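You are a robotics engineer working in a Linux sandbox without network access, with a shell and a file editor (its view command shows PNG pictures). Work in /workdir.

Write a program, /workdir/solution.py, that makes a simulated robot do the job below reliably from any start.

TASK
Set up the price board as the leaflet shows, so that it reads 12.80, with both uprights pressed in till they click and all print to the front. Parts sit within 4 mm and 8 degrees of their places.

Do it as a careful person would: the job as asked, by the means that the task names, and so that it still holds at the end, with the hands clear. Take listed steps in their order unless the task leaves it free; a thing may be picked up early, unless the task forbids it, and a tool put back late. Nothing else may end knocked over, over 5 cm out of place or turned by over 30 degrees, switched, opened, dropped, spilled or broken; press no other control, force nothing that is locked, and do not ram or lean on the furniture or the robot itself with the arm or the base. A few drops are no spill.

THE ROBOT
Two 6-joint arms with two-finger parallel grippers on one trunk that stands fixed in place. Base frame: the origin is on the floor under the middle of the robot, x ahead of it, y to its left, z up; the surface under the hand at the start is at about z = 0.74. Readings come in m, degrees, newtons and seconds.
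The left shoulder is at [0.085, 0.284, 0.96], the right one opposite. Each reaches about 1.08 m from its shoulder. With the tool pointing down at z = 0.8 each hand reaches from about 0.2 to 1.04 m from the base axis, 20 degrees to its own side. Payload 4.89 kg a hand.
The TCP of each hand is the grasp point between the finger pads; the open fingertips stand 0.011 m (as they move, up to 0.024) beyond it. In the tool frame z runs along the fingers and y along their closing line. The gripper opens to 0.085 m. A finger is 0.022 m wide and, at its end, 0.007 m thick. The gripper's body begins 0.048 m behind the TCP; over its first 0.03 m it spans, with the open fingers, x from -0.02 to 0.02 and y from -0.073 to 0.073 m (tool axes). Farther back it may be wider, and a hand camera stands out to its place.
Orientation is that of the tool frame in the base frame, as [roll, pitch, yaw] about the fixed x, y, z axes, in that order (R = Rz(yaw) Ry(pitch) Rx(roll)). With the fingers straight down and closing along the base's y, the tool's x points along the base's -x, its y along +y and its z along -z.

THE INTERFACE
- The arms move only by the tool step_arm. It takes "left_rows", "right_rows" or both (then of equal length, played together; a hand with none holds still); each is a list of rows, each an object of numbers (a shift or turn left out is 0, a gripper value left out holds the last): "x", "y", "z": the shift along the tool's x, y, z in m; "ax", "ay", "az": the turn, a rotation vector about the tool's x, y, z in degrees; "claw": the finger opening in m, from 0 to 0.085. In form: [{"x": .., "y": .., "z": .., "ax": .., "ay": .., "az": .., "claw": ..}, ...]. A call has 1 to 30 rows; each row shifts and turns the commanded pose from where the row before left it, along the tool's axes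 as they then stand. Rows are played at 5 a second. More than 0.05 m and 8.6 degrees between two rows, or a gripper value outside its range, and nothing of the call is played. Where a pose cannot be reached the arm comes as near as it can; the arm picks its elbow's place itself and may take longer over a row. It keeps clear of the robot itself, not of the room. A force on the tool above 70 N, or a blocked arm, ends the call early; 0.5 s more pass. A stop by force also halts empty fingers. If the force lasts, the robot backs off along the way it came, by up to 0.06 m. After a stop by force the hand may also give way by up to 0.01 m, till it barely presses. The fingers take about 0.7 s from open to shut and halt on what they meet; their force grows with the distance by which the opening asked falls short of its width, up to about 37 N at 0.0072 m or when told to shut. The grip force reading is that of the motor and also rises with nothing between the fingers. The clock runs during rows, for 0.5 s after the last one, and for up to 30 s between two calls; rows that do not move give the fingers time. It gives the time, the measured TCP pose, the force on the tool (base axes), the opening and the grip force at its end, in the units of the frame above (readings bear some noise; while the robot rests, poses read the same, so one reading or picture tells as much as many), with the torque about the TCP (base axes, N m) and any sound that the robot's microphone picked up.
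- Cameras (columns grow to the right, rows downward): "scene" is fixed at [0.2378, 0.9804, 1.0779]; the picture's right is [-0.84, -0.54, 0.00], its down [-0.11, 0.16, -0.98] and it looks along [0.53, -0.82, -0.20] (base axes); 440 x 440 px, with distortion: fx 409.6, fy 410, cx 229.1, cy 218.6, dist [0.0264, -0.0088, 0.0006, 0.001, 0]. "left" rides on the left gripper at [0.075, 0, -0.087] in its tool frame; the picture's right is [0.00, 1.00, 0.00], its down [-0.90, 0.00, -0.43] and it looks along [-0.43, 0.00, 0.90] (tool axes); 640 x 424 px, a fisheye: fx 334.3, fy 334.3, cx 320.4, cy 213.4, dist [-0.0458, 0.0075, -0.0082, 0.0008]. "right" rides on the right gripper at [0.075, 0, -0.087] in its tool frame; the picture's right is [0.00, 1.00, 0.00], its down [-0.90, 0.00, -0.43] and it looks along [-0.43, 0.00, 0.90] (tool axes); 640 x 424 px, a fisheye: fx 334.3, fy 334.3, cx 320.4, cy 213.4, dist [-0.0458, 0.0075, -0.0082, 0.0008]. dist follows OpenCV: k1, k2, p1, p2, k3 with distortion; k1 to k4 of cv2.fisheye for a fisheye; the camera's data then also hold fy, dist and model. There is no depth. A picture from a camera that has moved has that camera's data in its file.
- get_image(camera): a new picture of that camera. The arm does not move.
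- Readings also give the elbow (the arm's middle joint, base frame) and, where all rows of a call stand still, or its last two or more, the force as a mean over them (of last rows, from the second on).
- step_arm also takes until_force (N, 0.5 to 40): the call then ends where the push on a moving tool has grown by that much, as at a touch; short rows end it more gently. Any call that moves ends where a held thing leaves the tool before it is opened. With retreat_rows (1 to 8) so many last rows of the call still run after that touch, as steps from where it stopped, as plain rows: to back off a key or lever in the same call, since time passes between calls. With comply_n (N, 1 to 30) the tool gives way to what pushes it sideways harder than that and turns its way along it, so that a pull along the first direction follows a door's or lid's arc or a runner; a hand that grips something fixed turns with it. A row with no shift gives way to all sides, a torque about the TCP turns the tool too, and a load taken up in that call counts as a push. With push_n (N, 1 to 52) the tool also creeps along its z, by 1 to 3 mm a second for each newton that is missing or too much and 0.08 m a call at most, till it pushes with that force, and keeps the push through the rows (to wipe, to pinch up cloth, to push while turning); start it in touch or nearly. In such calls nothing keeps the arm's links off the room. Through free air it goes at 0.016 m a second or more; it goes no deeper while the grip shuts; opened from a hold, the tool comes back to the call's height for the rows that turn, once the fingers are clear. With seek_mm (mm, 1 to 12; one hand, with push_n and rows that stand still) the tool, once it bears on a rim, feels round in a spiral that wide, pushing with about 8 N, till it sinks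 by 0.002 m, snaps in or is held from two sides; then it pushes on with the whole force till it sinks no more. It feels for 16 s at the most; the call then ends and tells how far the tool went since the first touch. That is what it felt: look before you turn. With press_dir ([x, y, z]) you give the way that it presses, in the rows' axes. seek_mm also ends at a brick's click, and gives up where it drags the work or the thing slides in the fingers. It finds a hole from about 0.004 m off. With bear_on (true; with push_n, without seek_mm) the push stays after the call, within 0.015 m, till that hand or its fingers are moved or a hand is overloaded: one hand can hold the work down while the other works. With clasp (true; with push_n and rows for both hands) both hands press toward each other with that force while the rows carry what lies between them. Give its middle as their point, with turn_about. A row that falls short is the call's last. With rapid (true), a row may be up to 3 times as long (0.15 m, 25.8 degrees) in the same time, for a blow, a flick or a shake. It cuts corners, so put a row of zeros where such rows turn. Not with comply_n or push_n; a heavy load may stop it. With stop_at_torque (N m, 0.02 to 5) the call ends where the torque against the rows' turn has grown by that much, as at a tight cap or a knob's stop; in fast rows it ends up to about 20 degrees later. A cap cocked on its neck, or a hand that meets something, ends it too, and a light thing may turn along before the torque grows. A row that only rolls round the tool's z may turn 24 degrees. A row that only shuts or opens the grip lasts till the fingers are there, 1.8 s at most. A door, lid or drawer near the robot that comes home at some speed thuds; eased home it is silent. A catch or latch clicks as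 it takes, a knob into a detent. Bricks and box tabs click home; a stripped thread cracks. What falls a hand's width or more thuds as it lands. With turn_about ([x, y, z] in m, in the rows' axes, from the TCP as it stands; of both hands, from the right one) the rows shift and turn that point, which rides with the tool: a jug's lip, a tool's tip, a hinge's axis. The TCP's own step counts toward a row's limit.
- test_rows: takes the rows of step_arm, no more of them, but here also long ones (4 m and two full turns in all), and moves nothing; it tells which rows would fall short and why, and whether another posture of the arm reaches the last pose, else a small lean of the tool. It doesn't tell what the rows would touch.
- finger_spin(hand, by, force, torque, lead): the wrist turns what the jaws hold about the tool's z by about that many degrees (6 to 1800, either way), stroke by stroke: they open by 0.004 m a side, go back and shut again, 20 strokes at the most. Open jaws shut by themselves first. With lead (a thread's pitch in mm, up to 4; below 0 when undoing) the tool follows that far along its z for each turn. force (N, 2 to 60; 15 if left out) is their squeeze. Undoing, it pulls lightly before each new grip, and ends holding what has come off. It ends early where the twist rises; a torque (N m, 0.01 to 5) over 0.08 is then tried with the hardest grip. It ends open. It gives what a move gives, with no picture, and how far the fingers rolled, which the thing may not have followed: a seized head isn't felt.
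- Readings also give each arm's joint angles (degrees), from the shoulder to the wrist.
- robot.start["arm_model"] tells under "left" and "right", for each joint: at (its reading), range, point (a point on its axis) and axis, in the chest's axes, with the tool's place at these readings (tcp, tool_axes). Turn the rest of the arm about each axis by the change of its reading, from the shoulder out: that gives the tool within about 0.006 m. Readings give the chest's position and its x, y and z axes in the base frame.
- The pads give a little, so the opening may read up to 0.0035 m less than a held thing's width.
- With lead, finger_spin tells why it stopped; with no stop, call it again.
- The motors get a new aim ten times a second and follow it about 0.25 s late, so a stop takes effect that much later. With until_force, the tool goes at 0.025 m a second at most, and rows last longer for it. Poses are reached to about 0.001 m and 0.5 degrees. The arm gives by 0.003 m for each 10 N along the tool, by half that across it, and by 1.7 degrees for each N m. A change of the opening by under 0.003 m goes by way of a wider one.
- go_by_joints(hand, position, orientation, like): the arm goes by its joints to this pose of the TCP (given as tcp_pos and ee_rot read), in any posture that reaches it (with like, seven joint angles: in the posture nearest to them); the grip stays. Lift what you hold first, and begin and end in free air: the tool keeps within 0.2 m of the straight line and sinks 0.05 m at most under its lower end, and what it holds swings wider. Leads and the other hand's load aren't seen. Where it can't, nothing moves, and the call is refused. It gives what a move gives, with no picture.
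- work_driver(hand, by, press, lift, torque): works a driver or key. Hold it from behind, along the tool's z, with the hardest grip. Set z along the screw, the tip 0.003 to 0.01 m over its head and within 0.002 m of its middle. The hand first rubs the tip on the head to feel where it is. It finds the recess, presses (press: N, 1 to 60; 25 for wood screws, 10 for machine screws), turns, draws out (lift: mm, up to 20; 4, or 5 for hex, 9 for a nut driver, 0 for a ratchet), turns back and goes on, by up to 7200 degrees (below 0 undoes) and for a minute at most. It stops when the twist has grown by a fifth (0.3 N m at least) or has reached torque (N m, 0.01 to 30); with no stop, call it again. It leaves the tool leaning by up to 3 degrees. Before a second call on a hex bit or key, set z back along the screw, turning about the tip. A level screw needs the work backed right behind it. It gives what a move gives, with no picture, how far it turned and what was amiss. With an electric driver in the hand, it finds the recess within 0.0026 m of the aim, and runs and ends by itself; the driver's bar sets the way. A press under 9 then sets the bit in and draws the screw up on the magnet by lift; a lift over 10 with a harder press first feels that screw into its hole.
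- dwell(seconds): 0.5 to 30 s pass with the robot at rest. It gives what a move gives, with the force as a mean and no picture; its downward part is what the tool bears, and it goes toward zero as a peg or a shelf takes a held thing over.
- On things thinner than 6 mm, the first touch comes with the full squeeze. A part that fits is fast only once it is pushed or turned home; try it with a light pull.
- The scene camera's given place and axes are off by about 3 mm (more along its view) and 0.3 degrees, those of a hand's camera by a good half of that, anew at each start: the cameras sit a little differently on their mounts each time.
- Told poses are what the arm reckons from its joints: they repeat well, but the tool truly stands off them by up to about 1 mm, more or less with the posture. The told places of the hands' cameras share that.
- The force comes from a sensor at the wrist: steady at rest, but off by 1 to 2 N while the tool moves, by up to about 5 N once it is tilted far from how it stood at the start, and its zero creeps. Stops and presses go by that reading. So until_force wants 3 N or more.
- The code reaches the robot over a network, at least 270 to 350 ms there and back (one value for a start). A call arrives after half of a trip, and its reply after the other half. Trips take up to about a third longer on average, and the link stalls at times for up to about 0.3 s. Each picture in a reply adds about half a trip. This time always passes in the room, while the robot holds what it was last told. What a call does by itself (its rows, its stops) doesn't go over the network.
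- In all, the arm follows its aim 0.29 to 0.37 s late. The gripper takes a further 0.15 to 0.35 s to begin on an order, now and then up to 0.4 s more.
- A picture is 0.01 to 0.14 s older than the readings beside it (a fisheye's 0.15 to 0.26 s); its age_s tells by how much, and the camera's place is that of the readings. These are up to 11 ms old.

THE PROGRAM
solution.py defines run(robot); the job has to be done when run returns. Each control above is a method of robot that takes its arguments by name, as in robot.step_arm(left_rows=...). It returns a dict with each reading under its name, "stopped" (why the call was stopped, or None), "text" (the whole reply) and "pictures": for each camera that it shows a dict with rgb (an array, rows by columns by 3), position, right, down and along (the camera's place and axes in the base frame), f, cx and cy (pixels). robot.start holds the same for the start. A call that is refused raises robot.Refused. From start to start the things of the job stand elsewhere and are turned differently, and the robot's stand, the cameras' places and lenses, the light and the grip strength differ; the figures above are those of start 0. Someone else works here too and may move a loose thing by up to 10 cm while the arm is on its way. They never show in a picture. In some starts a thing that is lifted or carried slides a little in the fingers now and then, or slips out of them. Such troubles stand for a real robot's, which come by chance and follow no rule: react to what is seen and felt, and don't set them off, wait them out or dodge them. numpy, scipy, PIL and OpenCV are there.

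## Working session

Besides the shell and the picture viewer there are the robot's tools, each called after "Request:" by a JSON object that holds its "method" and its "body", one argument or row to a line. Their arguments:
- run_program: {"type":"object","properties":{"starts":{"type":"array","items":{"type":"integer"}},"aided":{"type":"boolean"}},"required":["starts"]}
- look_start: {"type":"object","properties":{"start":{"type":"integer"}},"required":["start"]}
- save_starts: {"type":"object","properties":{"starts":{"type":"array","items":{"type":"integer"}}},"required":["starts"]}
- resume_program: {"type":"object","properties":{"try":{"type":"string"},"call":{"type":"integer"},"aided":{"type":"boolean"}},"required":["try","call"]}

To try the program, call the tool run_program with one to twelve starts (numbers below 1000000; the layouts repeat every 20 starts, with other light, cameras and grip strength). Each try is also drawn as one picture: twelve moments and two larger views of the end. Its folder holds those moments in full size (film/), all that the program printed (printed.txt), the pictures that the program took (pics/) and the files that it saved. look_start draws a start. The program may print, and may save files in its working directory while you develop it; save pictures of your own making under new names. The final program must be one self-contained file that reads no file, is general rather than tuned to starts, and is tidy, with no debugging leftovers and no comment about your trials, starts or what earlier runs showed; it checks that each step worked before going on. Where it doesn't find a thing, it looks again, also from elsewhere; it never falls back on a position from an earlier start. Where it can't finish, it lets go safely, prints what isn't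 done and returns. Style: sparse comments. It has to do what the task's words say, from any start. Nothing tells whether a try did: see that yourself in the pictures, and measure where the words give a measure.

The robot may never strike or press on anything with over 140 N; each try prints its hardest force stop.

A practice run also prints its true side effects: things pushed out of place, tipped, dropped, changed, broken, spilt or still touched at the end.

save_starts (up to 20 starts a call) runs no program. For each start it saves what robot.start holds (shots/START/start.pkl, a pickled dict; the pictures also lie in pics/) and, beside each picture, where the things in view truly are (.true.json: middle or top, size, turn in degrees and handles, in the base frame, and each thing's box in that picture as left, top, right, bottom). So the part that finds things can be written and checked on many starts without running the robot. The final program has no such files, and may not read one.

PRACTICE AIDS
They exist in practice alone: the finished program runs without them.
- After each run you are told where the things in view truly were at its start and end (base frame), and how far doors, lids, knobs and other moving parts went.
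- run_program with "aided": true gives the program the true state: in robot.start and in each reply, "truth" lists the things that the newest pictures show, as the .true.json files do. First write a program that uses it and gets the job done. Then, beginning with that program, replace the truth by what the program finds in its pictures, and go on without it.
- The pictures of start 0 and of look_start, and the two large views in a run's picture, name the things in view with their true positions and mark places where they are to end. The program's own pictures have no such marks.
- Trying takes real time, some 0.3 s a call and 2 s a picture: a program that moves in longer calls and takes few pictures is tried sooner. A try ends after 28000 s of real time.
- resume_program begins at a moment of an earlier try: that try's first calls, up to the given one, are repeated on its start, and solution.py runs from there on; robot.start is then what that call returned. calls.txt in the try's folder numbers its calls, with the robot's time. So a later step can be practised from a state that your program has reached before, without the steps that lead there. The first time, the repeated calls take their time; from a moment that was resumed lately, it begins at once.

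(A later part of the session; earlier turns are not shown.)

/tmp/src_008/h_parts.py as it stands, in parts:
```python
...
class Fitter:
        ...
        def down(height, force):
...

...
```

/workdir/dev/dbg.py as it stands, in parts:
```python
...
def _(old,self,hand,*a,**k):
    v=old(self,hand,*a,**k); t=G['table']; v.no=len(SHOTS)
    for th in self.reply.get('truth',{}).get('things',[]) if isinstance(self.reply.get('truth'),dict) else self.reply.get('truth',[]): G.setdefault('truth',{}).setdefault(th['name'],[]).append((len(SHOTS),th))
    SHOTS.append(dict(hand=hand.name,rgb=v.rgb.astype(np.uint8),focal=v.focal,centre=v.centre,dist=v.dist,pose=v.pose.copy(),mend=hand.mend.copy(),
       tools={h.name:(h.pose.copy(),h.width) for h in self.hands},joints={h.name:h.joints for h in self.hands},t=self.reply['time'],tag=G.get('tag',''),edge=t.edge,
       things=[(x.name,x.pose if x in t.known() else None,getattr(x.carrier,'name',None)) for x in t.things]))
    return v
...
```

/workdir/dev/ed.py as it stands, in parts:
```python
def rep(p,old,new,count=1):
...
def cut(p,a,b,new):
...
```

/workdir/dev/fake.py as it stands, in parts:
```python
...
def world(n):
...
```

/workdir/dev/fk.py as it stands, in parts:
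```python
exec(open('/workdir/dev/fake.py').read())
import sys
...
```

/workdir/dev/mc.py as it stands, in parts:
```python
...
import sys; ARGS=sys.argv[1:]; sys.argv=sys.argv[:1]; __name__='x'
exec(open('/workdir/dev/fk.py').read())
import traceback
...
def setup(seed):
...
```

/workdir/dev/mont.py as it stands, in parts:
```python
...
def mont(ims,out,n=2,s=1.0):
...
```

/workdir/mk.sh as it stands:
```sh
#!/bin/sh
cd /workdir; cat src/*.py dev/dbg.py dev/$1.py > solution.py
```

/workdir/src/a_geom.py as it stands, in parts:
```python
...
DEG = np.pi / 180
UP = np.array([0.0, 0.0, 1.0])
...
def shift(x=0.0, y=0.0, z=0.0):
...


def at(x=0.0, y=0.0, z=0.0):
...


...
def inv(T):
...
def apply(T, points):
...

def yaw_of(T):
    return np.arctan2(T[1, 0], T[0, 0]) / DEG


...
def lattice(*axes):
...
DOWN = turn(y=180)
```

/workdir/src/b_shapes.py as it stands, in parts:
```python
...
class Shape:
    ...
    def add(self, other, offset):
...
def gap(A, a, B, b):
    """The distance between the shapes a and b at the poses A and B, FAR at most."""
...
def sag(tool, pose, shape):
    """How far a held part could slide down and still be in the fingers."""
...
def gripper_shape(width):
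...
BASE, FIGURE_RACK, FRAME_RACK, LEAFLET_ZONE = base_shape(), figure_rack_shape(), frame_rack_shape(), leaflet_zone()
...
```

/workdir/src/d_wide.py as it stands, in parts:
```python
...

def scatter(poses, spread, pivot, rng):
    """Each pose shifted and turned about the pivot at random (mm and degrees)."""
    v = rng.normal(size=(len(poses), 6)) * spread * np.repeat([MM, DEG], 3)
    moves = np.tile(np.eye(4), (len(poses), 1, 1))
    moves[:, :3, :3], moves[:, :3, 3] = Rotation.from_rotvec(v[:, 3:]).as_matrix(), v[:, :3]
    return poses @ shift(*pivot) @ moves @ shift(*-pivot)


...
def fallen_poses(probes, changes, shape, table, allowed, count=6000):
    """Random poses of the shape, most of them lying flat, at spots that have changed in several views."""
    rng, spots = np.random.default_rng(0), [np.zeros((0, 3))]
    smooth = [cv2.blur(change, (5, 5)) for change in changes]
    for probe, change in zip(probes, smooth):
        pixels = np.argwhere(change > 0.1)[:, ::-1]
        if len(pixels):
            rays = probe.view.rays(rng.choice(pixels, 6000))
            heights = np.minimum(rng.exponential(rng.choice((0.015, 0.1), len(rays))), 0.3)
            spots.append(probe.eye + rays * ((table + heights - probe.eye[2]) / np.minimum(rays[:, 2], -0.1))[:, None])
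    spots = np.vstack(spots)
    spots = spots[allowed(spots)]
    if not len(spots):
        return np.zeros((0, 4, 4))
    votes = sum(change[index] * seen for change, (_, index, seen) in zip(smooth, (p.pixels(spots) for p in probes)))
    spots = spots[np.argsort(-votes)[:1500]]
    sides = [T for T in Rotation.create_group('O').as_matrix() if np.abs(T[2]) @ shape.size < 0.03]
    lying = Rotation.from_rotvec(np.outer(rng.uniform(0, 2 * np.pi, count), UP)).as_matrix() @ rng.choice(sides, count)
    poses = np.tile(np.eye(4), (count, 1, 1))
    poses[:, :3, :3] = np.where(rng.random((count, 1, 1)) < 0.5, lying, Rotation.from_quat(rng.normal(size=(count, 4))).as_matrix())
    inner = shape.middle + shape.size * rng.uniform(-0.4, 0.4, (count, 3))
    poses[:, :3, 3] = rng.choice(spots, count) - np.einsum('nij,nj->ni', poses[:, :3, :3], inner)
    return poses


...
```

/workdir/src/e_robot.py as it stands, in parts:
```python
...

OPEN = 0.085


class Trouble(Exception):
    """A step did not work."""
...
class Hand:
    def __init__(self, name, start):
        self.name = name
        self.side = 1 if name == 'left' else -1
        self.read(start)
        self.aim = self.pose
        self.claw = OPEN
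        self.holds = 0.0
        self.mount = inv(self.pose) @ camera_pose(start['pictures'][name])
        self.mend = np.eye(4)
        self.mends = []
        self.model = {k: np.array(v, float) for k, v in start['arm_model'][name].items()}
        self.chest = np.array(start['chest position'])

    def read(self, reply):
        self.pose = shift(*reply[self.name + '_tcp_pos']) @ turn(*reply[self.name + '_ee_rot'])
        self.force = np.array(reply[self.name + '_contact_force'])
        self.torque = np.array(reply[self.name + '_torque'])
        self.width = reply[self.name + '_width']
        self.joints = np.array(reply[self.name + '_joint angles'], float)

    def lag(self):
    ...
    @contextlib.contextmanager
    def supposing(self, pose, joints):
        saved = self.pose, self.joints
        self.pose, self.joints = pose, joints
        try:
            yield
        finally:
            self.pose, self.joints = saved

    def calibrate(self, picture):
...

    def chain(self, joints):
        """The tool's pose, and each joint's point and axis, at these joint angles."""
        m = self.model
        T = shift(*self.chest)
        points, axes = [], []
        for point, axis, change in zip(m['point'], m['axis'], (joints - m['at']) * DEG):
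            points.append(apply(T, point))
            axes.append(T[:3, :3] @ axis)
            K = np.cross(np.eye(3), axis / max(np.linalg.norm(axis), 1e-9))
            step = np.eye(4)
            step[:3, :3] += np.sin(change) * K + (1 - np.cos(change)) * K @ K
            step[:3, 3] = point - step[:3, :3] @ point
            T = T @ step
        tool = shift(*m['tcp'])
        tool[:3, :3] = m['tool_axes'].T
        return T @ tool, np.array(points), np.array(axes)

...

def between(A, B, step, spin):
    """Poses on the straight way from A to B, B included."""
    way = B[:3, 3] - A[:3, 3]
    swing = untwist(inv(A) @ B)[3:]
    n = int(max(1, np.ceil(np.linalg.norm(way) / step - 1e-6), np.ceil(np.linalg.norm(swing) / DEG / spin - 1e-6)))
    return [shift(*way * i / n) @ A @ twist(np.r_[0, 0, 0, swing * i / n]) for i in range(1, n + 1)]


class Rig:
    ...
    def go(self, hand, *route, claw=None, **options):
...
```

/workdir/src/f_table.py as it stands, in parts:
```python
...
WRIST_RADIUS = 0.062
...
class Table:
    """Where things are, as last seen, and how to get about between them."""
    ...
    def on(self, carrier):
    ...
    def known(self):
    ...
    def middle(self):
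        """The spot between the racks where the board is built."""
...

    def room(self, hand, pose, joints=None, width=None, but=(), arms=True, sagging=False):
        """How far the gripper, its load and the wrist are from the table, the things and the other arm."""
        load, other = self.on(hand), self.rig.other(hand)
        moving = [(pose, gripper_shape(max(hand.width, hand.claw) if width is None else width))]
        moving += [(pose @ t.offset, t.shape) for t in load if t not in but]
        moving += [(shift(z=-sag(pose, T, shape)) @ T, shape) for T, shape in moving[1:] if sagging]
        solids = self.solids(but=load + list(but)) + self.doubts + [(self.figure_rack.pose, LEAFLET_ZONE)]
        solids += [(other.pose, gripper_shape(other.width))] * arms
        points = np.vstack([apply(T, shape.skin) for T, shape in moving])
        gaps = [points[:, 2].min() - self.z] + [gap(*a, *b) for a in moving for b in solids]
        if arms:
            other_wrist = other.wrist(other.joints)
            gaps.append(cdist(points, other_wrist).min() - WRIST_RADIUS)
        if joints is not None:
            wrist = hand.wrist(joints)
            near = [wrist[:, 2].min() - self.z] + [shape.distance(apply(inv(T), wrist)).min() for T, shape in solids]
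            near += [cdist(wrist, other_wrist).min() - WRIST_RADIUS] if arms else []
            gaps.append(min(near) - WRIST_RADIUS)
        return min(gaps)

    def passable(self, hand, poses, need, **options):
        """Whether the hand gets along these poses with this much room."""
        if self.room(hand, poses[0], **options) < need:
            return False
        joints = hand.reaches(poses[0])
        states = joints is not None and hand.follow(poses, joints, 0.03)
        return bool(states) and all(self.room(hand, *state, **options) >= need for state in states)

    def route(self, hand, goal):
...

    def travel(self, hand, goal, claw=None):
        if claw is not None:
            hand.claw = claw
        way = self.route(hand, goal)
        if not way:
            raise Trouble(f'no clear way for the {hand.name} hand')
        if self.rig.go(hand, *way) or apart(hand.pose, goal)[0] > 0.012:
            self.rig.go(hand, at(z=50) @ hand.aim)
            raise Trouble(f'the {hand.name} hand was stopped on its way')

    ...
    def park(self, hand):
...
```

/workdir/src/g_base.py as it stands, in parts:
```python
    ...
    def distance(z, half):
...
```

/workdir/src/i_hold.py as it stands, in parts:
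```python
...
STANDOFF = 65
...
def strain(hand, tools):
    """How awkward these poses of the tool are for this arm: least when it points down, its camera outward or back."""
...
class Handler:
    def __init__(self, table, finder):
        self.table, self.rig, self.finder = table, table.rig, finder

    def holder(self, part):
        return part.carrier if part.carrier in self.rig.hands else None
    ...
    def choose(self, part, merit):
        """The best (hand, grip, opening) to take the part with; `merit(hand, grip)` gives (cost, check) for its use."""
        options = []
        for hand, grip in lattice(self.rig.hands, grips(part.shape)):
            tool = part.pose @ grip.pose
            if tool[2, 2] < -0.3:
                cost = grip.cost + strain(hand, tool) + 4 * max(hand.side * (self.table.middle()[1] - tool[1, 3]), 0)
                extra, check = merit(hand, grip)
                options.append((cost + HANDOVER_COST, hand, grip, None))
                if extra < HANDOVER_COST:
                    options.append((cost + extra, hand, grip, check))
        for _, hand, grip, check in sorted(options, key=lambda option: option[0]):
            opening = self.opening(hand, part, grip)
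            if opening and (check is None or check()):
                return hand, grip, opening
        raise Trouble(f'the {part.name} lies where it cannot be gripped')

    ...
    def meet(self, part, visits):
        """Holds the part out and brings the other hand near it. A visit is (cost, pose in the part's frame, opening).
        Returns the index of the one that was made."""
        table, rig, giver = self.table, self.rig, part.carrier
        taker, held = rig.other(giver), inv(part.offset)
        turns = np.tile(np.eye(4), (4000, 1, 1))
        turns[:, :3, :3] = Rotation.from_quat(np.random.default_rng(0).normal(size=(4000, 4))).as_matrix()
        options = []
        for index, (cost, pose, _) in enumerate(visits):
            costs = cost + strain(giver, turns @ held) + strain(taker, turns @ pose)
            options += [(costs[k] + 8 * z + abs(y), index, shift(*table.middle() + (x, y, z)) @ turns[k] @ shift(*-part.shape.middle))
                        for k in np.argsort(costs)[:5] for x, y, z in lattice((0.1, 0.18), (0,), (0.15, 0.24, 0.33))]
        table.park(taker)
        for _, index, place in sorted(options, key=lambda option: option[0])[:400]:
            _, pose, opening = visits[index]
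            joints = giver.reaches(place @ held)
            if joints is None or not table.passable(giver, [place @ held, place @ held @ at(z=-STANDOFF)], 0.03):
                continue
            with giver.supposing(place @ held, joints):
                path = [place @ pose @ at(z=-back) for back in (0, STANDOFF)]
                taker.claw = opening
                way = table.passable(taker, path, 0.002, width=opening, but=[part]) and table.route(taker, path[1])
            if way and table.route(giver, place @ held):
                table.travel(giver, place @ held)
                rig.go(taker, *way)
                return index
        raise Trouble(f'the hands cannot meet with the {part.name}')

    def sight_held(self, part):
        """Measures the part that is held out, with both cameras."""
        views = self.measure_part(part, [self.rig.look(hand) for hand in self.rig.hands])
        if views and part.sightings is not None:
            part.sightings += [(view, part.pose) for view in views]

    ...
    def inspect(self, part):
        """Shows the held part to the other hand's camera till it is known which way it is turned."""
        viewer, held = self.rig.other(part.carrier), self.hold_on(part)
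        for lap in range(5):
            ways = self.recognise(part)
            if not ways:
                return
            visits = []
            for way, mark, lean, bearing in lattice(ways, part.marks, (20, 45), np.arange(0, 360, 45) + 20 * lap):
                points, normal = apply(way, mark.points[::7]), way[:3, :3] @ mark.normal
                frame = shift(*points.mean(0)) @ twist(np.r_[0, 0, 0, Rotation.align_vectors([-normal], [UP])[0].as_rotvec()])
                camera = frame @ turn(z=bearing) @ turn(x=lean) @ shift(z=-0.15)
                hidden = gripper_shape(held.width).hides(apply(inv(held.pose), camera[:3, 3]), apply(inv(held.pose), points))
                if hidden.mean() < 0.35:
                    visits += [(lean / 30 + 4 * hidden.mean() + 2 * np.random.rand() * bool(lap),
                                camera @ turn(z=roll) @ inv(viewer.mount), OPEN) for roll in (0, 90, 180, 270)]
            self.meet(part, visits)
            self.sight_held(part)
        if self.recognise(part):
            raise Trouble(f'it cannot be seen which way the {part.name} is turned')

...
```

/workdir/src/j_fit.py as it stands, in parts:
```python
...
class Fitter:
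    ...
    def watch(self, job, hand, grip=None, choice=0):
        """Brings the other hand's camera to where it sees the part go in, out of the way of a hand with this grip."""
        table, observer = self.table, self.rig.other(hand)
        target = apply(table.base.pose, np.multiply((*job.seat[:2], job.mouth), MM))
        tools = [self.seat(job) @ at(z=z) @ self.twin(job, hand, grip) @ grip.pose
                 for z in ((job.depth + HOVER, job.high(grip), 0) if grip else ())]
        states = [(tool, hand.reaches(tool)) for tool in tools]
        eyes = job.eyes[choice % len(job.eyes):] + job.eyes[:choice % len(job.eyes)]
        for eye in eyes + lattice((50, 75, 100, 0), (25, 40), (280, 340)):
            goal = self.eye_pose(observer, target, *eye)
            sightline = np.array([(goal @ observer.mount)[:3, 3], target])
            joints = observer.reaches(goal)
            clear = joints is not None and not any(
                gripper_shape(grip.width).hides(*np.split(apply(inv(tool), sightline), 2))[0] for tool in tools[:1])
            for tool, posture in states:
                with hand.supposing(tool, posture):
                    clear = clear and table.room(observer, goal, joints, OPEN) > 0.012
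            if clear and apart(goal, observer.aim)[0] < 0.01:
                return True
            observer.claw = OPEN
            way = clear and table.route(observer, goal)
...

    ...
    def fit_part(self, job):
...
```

```bash
cd /workdir && cp -r src /tmp/src_016 && cat > dev/t.py <<'E'
exec(open('/workdir/dev/ed.py').read())
p='src/e_robot.py'
rep(p,'OPEN = 0.085\n','OPEN = 0.085\nUPPER_ARM, FOREARM, ARM_OFFSET, WRIST_LINK, WRIST_TO_TCP = 0.425, 0.392, 0.134, 0.1, 0.242\n')
rep(p,'''        self.model = {k: np.array(v, float) for k, v in start['arm_model'][name].items()}
        self.chest = np.array(start['chest position'])
''','''        model = start['arm_model'][name]
        self.shoulder = np.add(start['chest position'], model['point'][0])
        self.limits = np.delete(np.array(model['range'], float), 2, axis=0) + (4, -4)
        self.limits[2, 0], self.limits[4] = 14, (15, 165)
''')
rep(p,'''        self.torque = np.array(reply[self.name + '_torque'])
''','')
rep(p,'''        self.joints = np.array(reply[self.name + '_joint angles'], float)
''','')
rep(p,'''    def supposing(self, pose, joints):
        saved = self.pose, self.joints
        self.pose, self.joints = pose, joints
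        try:
            yield
        finally:
            self.pose, self.joints = saved
''','''    def supposing(self, pose):
        saved, self.pose = self.pose, pose
        try:
            yield
        finally:
            self.pose = saved
''')
cut(p,'    def chain(self, joints):','def between(','''    def posture(self, tools):
        """The six joint angles at these poses of the tool, and the corners from the elbow to the wrist."""
        mirror = np.array([1, self.side, 1])
        x, z = tools[..., :3, 0] * mirror, tools[..., :3, 2] * mirror
        wrist = (tools[..., :3, 3] - self.shoulder) * mirror - WRIST_TO_TCP * z
        radius = np.maximum(np.hypot(wrist[..., 0], wrist[..., 1]), ARM_OFFSET)
        heading = np.arctan2(wrist[..., 1], wrist[..., 0]) + np.arcsin(ARM_OFFSET / radius)
        ahead = np.stack([np.cos(heading), np.sin(heading), 0 * heading], -1)
        aside = np.cross(UP, ahead)
        link = np.cross(z, aside)
        link /= np.linalg.norm(link, axis=-1, keepdims=True) + 1e-12
        end = wrist - WRIST_LINK * link
        far, high = dot(end, ahead), end[..., 2]
        bend = np.arccos(np.clip((far ** 2 + high ** 2 - UPPER_ARM ** 2 - FOREARM ** 2) / (2 * UPPER_ARM * FOREARM), -1, 1))
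        lift = np.arctan2(far, high) - np.arctan2(FOREARM * np.sin(bend), UPPER_ARM + FOREARM * np.cos(bend))
        pitch = (lift + bend + np.arctan2(link[..., 2], dot(link, ahead)) + 76 * DEG) % (2 * np.pi) - 76 * DEG
        swing, roll = np.arccos(np.clip(-dot(z, aside), -1, 1)), np.arctan2(-dot(x, np.cross(link, z)), -dot(x, link))
        elbow = UPPER_ARM * (np.sin(lift)[..., None] * ahead + np.cos(lift)[..., None] * UP)
        corners = np.stack([elbow, end + ARM_OFFSET * aside, end, wrist], -2) * mirror + self.shoulder
        return np.stack([-heading, lift, bend, pitch, swing, roll], -1) / DEG, corners

    def reaches(self, tools):
        """Which of these poses the arm takes without nearing a limit, stretching out or flipping."""
        joints = self.posture(tools)[0]
        return np.all((joints > self.limits[:, 0]) & (joints < self.limits[:, 1]), axis=-1)

    def follow(self, poses, step):
        """The poses on the way from the first of these to the last; None if the arm can't follow them."""
        way = np.array([T for A, B in zip(poses, poses[1:]) for T in between(A, B, step, 15)])
        joints = self.posture(np.vstack([[poses[0]], way]))[0]
        return list(way) if self.reaches(way).all() and np.abs(np.diff(joints, axis=0)).max() < 60 else None

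    def wrist(self, tool):
        """Points along the forearm and the wrist."""
        corners = self.posture(tool)[1]
        return np.vstack([np.linspace(a, b, n) for a, b, n in zip(corners, corners[1:], (8, 4, 3))])


''')
rep('src/a_geom.py','def yaw_of(T):','def dot(a, b):\n    return (a * b).sum(-1)\n\n\ndef yaw_of(T):')
p='src/f_table.py'
cut(p,'    def room(self','    def travel(','''    def room(self, hand, pose, width=None, but=(), arms=True, sagging=False):
        """How far the gripper, its load and the wrist are from the table, the things and the other arm."""
        load, other = self.on(hand), self.rig.other(hand)
        moving = [(pose, gripper_shape(max(hand.width, hand.claw) if width is None else width))]
        moving += [(pose @ t.offset, t.shape) for t in load if t not in but]
        moving += [(shift(z=-sag(pose, T, shape)) @ T, shape) for T, shape in moving[1:] if sagging]
        solids = self.solids(but=load + list(but)) + self.doubts + [(self.figure_rack.pose, LEAFLET_ZONE)]
        solids += [(other.pose, gripper_shape(other.width))] * arms
        points, wrist = np.vstack([apply(T, shape.skin) for T, shape in moving]), hand.wrist(pose)
        gaps = [points[:, 2].min() - self.z] + [gap(*a, *b) for a in moving for b in solids]
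        from_wrist = [wrist[:, 2].min() - self.z] + [shape.distance(apply(inv(T), wrist)).min() for T, shape in solids]
        if arms:
            other_wrist = other.wrist(other.pose)
            from_wrist += [cdist(points, other_wrist).min(), cdist(wrist, other_wrist).min() - WRIST_RADIUS]
        return min(min(gaps), min(from_wrist) - WRIST_RADIUS)

    def passable(self, hand, poses, need, **options):
        """Whether the hand gets along these poses with this much room."""
        way = hand.reaches(poses[0]) and self.room(hand, poses[0], **options) >= need and hand.follow(poses, 0.03)
        return bool(way) and all(self.room(hand, T, **options) >= need for T in way)

    def route(self, hand, goal):
        """The lowest clear way to the goal: up, across and down. None if there is none."""
        if not hand.reaches(goal) or self.room(hand, goal) < 0.003:
            return None
        tight = min(0.008, self.room(hand, hand.aim), self.room(hand, goal)) - 0.003
        low = min(hand.aim[2, 3], goal[2, 3])
        heights = np.arange(low, max(low + 0.1, 1.26), 0.04)
        for ample, lean, height, flip in lattice((True, False), (0, 0.8), heights, (False, True)):
            first, last = (shift(*max(height - T[2, 3], 0) * np.array([-lean * (T[0, 3] > 0.85), 0, 1])) @ T
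                           for T in (hand.aim, goal))
            across = [first] + [shift(*(first[:3, 3] + last[:3, 3]) / 2) @ DOWN] * flip + [last]
            legs = [hand.follow(poses, 0.035) for poses in ([hand.aim, first], across, [last, goal])]
            wide = 0.028 if ample else 0.012
            if all(legs) and all(self.room(hand, T, sagging=ample) >= wide for T in across + legs[1]) \\
                    and all(self.room(hand, T) >= tight for T in legs[0] + legs[2]):
                return across + [goal]
        return None

''')
p='src/g_base.py'
rep(p,'''            joints = hand.reaches(poses[0])
            states = joints is not None and hand.follow(poses + [shift(z=0.05) @ poses[-1]], joints)
            if states and all(self.table.room(hand, *state, claw, but=[self.base], arms=False) > 0.002 for state in states[::2]):
''','''            way = hand.reaches(poses[0]) and hand.follow(poses + [shift(z=0.05) @ poses[-1]], 0.12)
            if way and all(self.table.room(hand, T, claw, but=[self.base], arms=False) > 0.002 for T in way[::2]):
''')
p='src/i_hold.py'
cut(p,'        turns = np.tile(np.eye(4), (4000','    def sight_held(','''        costs, poses, openings = map(np.array, zip(*visits))
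        index = self.rng.integers(len(visits), size=100000)
        spots = self.rng.uniform((-0.1, -0.25, 0.12), (0.22, 0.25, 0.45), (len(index), 3))
        places = random_turns(len(index), self.rng)
        places[:, :3, 3] = table.middle() + spots
        places = places @ shift(*-part.shape.middle)
        gives, takes = places @ held, places @ poses[index]
        costs = costs[index] + strain(giver, gives) + strain(taker, takes) + np.abs(spots - (0.14, 0, 0)) @ (4, 3, 6)
        order = np.argsort(np.where(giver.reaches(gives) & taker.reaches(takes), costs, np.inf))
        table.park(taker)
        for k in order[:600]:
            if table.passable(giver, [gives[k], gives[k] @ at(z=-STANDOFF)], 0.03):
                with giver.supposing(gives[k]):
                    path, taker.claw = [takes[k], takes[k] @ at(z=-STANDOFF)], openings[index[k]]
                    way = table.passable(taker, path, 0.002, width=taker.claw, but=[part]) and table.route(taker, path[1])
                if way and table.route(giver, gives[k]):
                    table.travel(giver, gives[k])
                    rig.go(taker, *way)
                    return index[k]
        raise Trouble(f'the hands cannot meet with the {part.name}')

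''')
rep(p,'''        self.table, self.rig, self.finder = table, table.rig, finder
''','''        self.table, self.rig, self.finder = table, table.rig, finder
        self.rng = np.random.default_rng(0)
''')
rep(p,'lean / 30 + 4 * hidden.mean() + 2 * np.random.rand() * bool(lap)','lean / 30 + 4 * hidden.mean() + 2 * self.rng.random() * bool(lap)')
rep(p,'            if tool[2, 2] < -0.3:\n','            if tool[2, 2] < -0.3 and hand.reaches(tool):\n')
p='src/d_wide.py'
rep(p,'def scatter(poses','''def random_turns(count, rng):
    poses = np.tile(np.eye(4), (count, 1, 1))
    poses[:, :3, :3] = Rotation.from_quat(rng.normal(size=(count, 4))).as_matrix()
    return poses


def scatter(poses''')
rep(p,'''    poses = np.tile(np.eye(4), (count, 1, 1))
    poses[:, :3, :3] = np.where(rng.random((count, 1, 1)) < 0.5, lying, Rotation.from_quat(rng.normal(size=(count, 4))).as_matrix())
''','''    poses = random_turns(count, rng)
    poses[::2, :3, :3] = lying[::2]
''')
p='src/j_fit.py'
rep(p,'''        states = [(tool, hand.reaches(tool)) for tool in tools]
''','')
rep(p,'''            joints = observer.reaches(goal)
            clear = joints is not None and not any(''','''            clear = observer.reaches(goal) and not any(''')
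rep(p,'''            for tool, posture in states:
                with hand.supposing(tool, posture):
                    clear = clear and table.room(observer, goal, joints, OPEN) > 0.012''','''            for tool in tools:
                with hand.supposing(tool):
                    clear = clear and table.room(observer, goal, OPEN) > 0.012''')
for p,h in (('dev/fk.py','hh'),('dev/fake.py','h')):
    cut(p,'            j=%s.joints'%h,'%s.pose=%s.aim=p[-1]'%(h,h),'''            if np.isnan(%s.posture(np.array(p))[0]).any() or %s.posture(np.array(p))[0][:,2].min()<3: raise Exception('unreachable')
            '''%(h,h))
rep('dev/dbg.py',"joints={h.name:h.joints for h in self.hands}","joints={h.name:self.reply[h.name+'_joint angles'] for h in self.hands}")
E
python3 dev/t.py; grep -n "joints" src/*.py | grep -v e_robot; cat > dev/t.py <<'E'
exec(open('/workdir/dev/fake.py').read())
rig,t=world(3); V=load(16,3); E=[]
for v in V:
    for h in rig.hands: E.append(h.posture(v.s['tools'][h.name][0])[0]-np.delete(v.s['joints'][h.name],2))
print(np.abs(E).max(0))
E
python3 dev/t.py; export OMP_NUM_THREADS=1 OPENBLAS_NUM_THREADS=1; (timeout 550 python3 dev/mc.py "range(0,60,2)" > /tmp/mc0.txt 2>&1 &) ; timeout 550 python3 dev/mc.py "range(1,60,2)" > /tmp/mc1.txt 2>&1; sleep 20; cat /tmp/mc0.txt /tmp/mc1.txt | cut -c1-200
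```

```text
[0.1  0.15 0.22 0.17 0.14 0.18]
0 L17 name panel [ 762. -194.  768.] [-0.  1.  0.] FAIL Exception('gave up') 8s views 3 r meet l T:no clear way for the left hand
2 L16 figure tile [570. 211. 745.] [-0.   1.  -0.1] ok 3s views 3 l meet meet r
4 L14 star [778. 254. 742.] [ 0. -1.  0.] FAIL Exception('gave up') 11s views 3 T:the star lies where it cannot be gripped
6 L8 upright [874. -90. 771.] [1.  0.1 0.2] ok 7s views 3 r meet l
8 L14 figure tile [552. 140. 742.] [ 0.  1. -0.] ok 3s views 3 l meet r
10 L15 star [817. 200. 766.] [-0.1  1.  -0. ] FAIL Exception('gave up') 4s views 3 l meet r T:no clear way for the right hand
12 L12 figure tile [622.  13. 776.] [ 0. -1.  0.] FAIL Exception('no close views') 0s views 0
14 L3 top rail [ 673. -305.  757.] [ 0.  -0.1  1. ] FAIL Exception('gave up') 7s views 3 r meet l T:no clear way for the left hand
16 L10 upright [836. -49. 751.] [-0.  1. -0.] ok 9s views 3 r meet meet l
18 L17 figure tile [742. 132. 756.] [-0. -1. -0.] ok 4s views 3 l meet r
20 L17 figure tile [753. 238. 748.] [ 0.1  1.  -0. ] ok 2s views 3 l meet r
22 L15 figure tile [627. 124. 742.] [0. 1. 0.] ok 2s views 3 l meet r
24 L7 figure tile [767. 189. 765.] [-0.   1.   0.1] ok 2s views 3 l meet r
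26 L17 upright [ 918. -116.  750.] [1. 0. 0.] ok 1s views 3 r
28 L13 top rail [ 587. -188.  765.] [0. 1. 0.] FAIL Exception('gave up') 11s views 3 r meet l T:no clear way for the left hand
30 L2 figure tile [727. 230. 747.] [-0.1  1.  -0.1] ok 9s views 3 l meet r meet l
32 L17 figure tile [741. 210. 752.] [-0.  -1.   0.1] ok 3s views 3 l meet meet r
34 L1 unit tile [ 703. -126.  756.] [-0.  1. -0.] ok 5s views 3 r meet meet l
36 L7 figure tile [700. 178. 748.] [-0. -1.  0.] ok 4s views 3 l meet r
38 L4 upright [ 825. -172.  757.] [-1.   0.1  0. ] ok 11s views 3 r meet l
40 L11 offer panel [ 692. -180.  742.] [-0.  1. -0.] FAIL Exception('gave up') 26s views 3 T:the offer panel lies where it cannot be 
42 L1 offer panel [ 781. -158.  746.] [-0.   1.   0.1] ok 8s views 3 r meet l
44 L13 figure tile [651. 206. 789.] [-0.4 -0.7  0.5] ok 9s views 3 l meet meet r meet l
46 L10 top rail [ 675. -191.  759.] [-0.  1.  0.] ok 6s views 3 r meet l
48 L2 figure tile [639. 134. 742.] [-0.  1.  0.] ok 4s views 3 l meet meet r
50 L15 offer panel [ 848. -139.  742.] [-0. -1.  0.] FAIL Exception('gave up') 6s views 3 T:no clear way for the right hand
52 L19 upright [ 765. -107.  753.] [ 1. -0. -0.] FAIL Exception('gave up') 29s views 2 T:no clear way for the right hand
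54 L6 figure tile [732. 220. 748.] [-0.  1. -0.] FAIL Exception('gave up') 25s views 3 T:the figure tile lies where it cannot be 
56 L7 name panel [ 883. -287.  776.] [-0. -1. -0.] FAIL Exception('gave up') 5s views 3 r meet l T:no clear way for the left hand
58 L10 figure tile [566. 106. 742.] [ 0. -1.  0.] ok 3s views 3 r meet l
1 L9 upright [649. -87. 763.] [ 1.  -0.   0.1] ok 10s views 3 r meet l
3 L16 unit tile [747. 184. 755.] [-0.  -0.9 -0.4] ok 8s views 3 l meet meet r meet l
7 L18 upright [697.   8. 789.] [ 0. -1. -0.] ok 1s views 3 l
9 L8 top rail [649. -99. 757.] [ 0.1 -0.  -1. ] ok 7s views 3 r meet l
11 L2 figure tile [779. 212. 758.] [-0.4 -0.9  0.2] ok 9s views 3 l meet meet r meet l
13 L17 top rail [741. -54. 765.] [ 0.  0. -1.] FAIL Exception('gave up') 13s views 2 r meet l T:no clear way for the left hand
15 L18 name panel [ 740. -163.  752.] [-0.   1.   0.2] ok 6s views 3 r meet l
17 L14 top rail [ 548. -220.  759.] [-0. -1. -0.] ok 1s views 3 r
19 L11 figure tile [633.  72. 779.] [-0.   1.   0.1] ok 2s views 3 l meet meet r
21 L6 offer panel [ 838. -125.  746.] [ 0.  1. -0.] FAIL Exception('gave up') 7s views 3 T:no clear way for the right hand
23 L0 name panel [764. -11. 751.] [-0.  -1.  -0.1] ok 7s views 3 l meet meet r
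25 L10 figure tile [683. 362. 748.] [-0.  1.  0.] ok 6s views 3 l meet meet r
27 L0 name panel [ 603. -195.  772.] [-0. -1. -0.] FAIL Exception('gave up') 6s views 3 r meet l T:no clear way for the left hand
29 L18 unit tile [680. -53. 756.] [-0. -1.  0.] ok 2s views 3 l meet r
31 L10 top rail [ 706. -262.  759.] [-0. -1. -0.] ok 6s views 3 r meet l
33 L17 figure tile [737. 203. 750.] [-0.1 -1.   0.2] ok 2s views 3 l meet meet r
35 L2 figure tile [689. 260. 767.] [ 0.   1.  -0.1] ok 4s views 3 l meet r
37 L3 name panel [923. -54. 742.] [-0. -1. -0.] FAIL Exception('no close views') 3s views 1
39 L19 upright [ 779. -198.  754.] [0. 1. 0.] FAIL Exception('gave up') 2s views 3 r T:no clear way for the right hand
41 L13 star [772.  13. 742.] [ 0. -1. -0.] FAIL Exception('no close views') 3s views 1
43 L10 name panel [ 786. -252.  774.] [ 0. -1.  0.] ok 6s views 3 r meet l
45 L18 upright [ 824. -251.  752.] [-0.   1.   0.1] ok 1s views 3 r
47 L1 offer panel [693. -81. 768.] [-0.1 -0.9  0.3] ok 15s views 2 r meet l
49 L0 figure tile [645. 191. 753.] [-0.2 -1.  -0.2] ok 2s views 3 l meet r
51 L7 star [781. 212. 748.] [-0. -1.  0.] FAIL Exception('gave up') 13s views 3 T:the star lies where it cannot be gripped
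53 L15 unit tile [780. -93. 756.] [ 0.  1. -0.] ok 2s views 3 r meet meet l
55 L19 top rail [690.   9. 766.] [ 0.  1. -0.] FAIL Exception('no close views') 0s views 1
57 L1 name panel [ 783. -176.  748.] [-0.   1.   0.1] FAIL Exception('gave up') 7s views 3 r meet l T:no clear way for the left hand
59 L15 upright [876. -22. 757.] [ 1.  -0.  -0.1] ok 7s views 3 l meet r
```

```bash
cd /workdir && cat >> dev/mc.py <<'E'
def plan_view(t,hl=(),s=0.9,extra=[]):
    im=np.full((int(760*s),int(1100*s),3),255,np.uint8); P=lambda p:(int((0.6-p[1])*1000*s),int((1.15-p[0])*1000*s))
    items=[(x.pose,x.shape,(0,0,255) if x in hl else (90,90,90)) for x in t.known()]+[(h.pose,gripper_shape(h.width),(255,100,0)) for h in t.rig.hands]+extra
    for T,sh,c in items:
        for b in sh.boxes: cv2.polylines(im,[cv2.convexHull(np.array([P(p) for p in apply(T,lattice(*b.T))]))],True,c,1)
    for h in t.rig.hands: cv2.polylines(im,[np.array([P(p) for p in h.wrist(h.pose)])],False,(255,100,0),2)
    return im
E
cat > dev/t.py <<'E'
import sys; seeds=eval(sys.argv[1]); sys.argv=sys.argv[:1]
exec(open('/workdir/dev/mc.py').read())
old=Table.travel; ims=[]; X=[]
def travel(self,hand,goal,claw=None):
    try: old(self,hand,goal,claw)
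    except Trouble:
        print(seed,[f.name for f in traceback.extract_stack()[-3:-1]],hand.name,'reach',hand.reaches(goal),'room goal %.3f %.3f start %.3f'%(self.room(hand,goal),self.room(hand,goal,arms=False),self.room(hand,hand.aim)),hand.posture(hand.aim)[0].round(),hand.posture(goal)[0].round(),hand.aim[:3,3],goal[:3,3])
        X.append((goal,gripper_shape(0.02),(0,180,0))); raise Exception()
Table.travel=travel
for seed in seeds:
    n,rig,t,f,job,P=setup(seed); X.clear()
    try: f.fit_part(job)
    except Exception as e: ims.append(lab(plan_view(t,[job.part],0.45,X+[(P,job.part.shape,(0,0,255))]),str(seed)))
mont(ims,'/workdir/v/a.png',4,1)
E
export OMP_NUM_THREADS=1 OPENBLAS_NUM_THREADS=1; time python3 dev/t.py "(0,10,14,28,50,52,56,13,21,27,39,57,4,51,40,54,12,37,41,55)"
```

```text
0 ['fit_part', 'line_up'] left reach True room goal 0.047 0.047 start 0.014 [ 10.  32.  90. 123.  55. -63.] [ 21.  56.  17.  73.  90. 111.] [0.66 0.03 0.92] [0.79 0.   1.07]
10 ['fit_part', 'line_up'] right reach True room goal 0.054 0.054 start 0.009 [ 18.  56.  59. 163.  57.  49.] [ 18.  47.  31.  78.  90. 108.] [0.85 0.13 0.98] [ 0.77 -0.05  1.09]
14 ['fit_part', 'line_up'] left reach True room goal 0.046 0.046 start 0.007 [ 19.  59.  51. 145.  28. 110.] [ 16.  43.  47.  91.  90. -74.] [ 0.78 -0.19  1.01] [0.78 0.08 1.02]
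28 ['fit_part', 'line_up'] left reach True room goal 0.047 0.047 start 0.006 [ 28.  54.  74. 184.  35.  34.] [ 31.  50.  36.  86.  90. -59.] [ 0.64 -0.26  0.98] [ 0.7  -0.11  1.02]
50 ['fit_part', 'take'] right reach True room goal 0.002 0.002 start 0.008 [ 6. 61. 39. 93. 76. 97.] [ 16.  69.  26.  87. 102. -55.] [ 0.86 -0.15  0.85] [ 0.86 -0.11  0.83]
52 ['fit_part', 'take'] right reach True room goal 0.003 0.003 start 0.024 [ 15.  66.  26.  74.  88. 113.] [  9.  43.  77. 118.  92. -75.] [ 0.8  -0.08  0.86] [ 0.76 -0.18  0.84]
56 ['fit_part', 'line_up'] left reach True room goal 0.042 0.047 start 0.028 [ 30.  59.  76. 226. 120.  77.] [ 25.  53.  22.  75.  90. -65.] [ 0.79 -0.01  1.  ] [ 0.74 -0.05  1.07]
13 ['fit_part', 'line_up'] left reach True room goal 0.047 0.047 start 0.055 [  41.   57.   86.  222.  126. -108.] [ 18.  48.  41.  88.  90. -72.] [ 0.67 -0.1   0.94] [0.79 0.05 1.02]
21 ['fit_part', 'take'] right reach True room goal 0.008 0.008 start 0.004 [ 7. 59. 42. 94. 76. 98.] [ 15.  74.  15.  76. 101. -34.] [ 0.85 -0.13  0.86] [ 0.85 -0.11  0.83]
27 ['fit_part', 'line_up'] left reach True room goal 0.042 0.047 start 0.027 [ 28.  53.  92. 235. 118.  77.] [ 23.  37.  51.  88.  90. -67.] [0.74 0.04 1.  ] [0.7  0.   1.07]
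39 ['fit_part', 'line_up'] right reach True room goal 0.060 0.060 start 0.011 [ 12.  39.  95. 161. 104.  26.] [  20.   28.  111.  197.  107. -170.] [ 0.77 -0.2   0.85] [ 0.7  -0.12  1.01]
57 ['fit_part', 'line_up'] left reach True room goal 0.047 0.047 start 0.031 [ 41.  58.  96. 223. 147. -74.] [ 22.  44.  39.  83.  90. -68.] [0.63 0.02 0.88] [0.74 0.   1.07]
real	4m5.820s
user	4m1.382s
sys	0m0.799s
```

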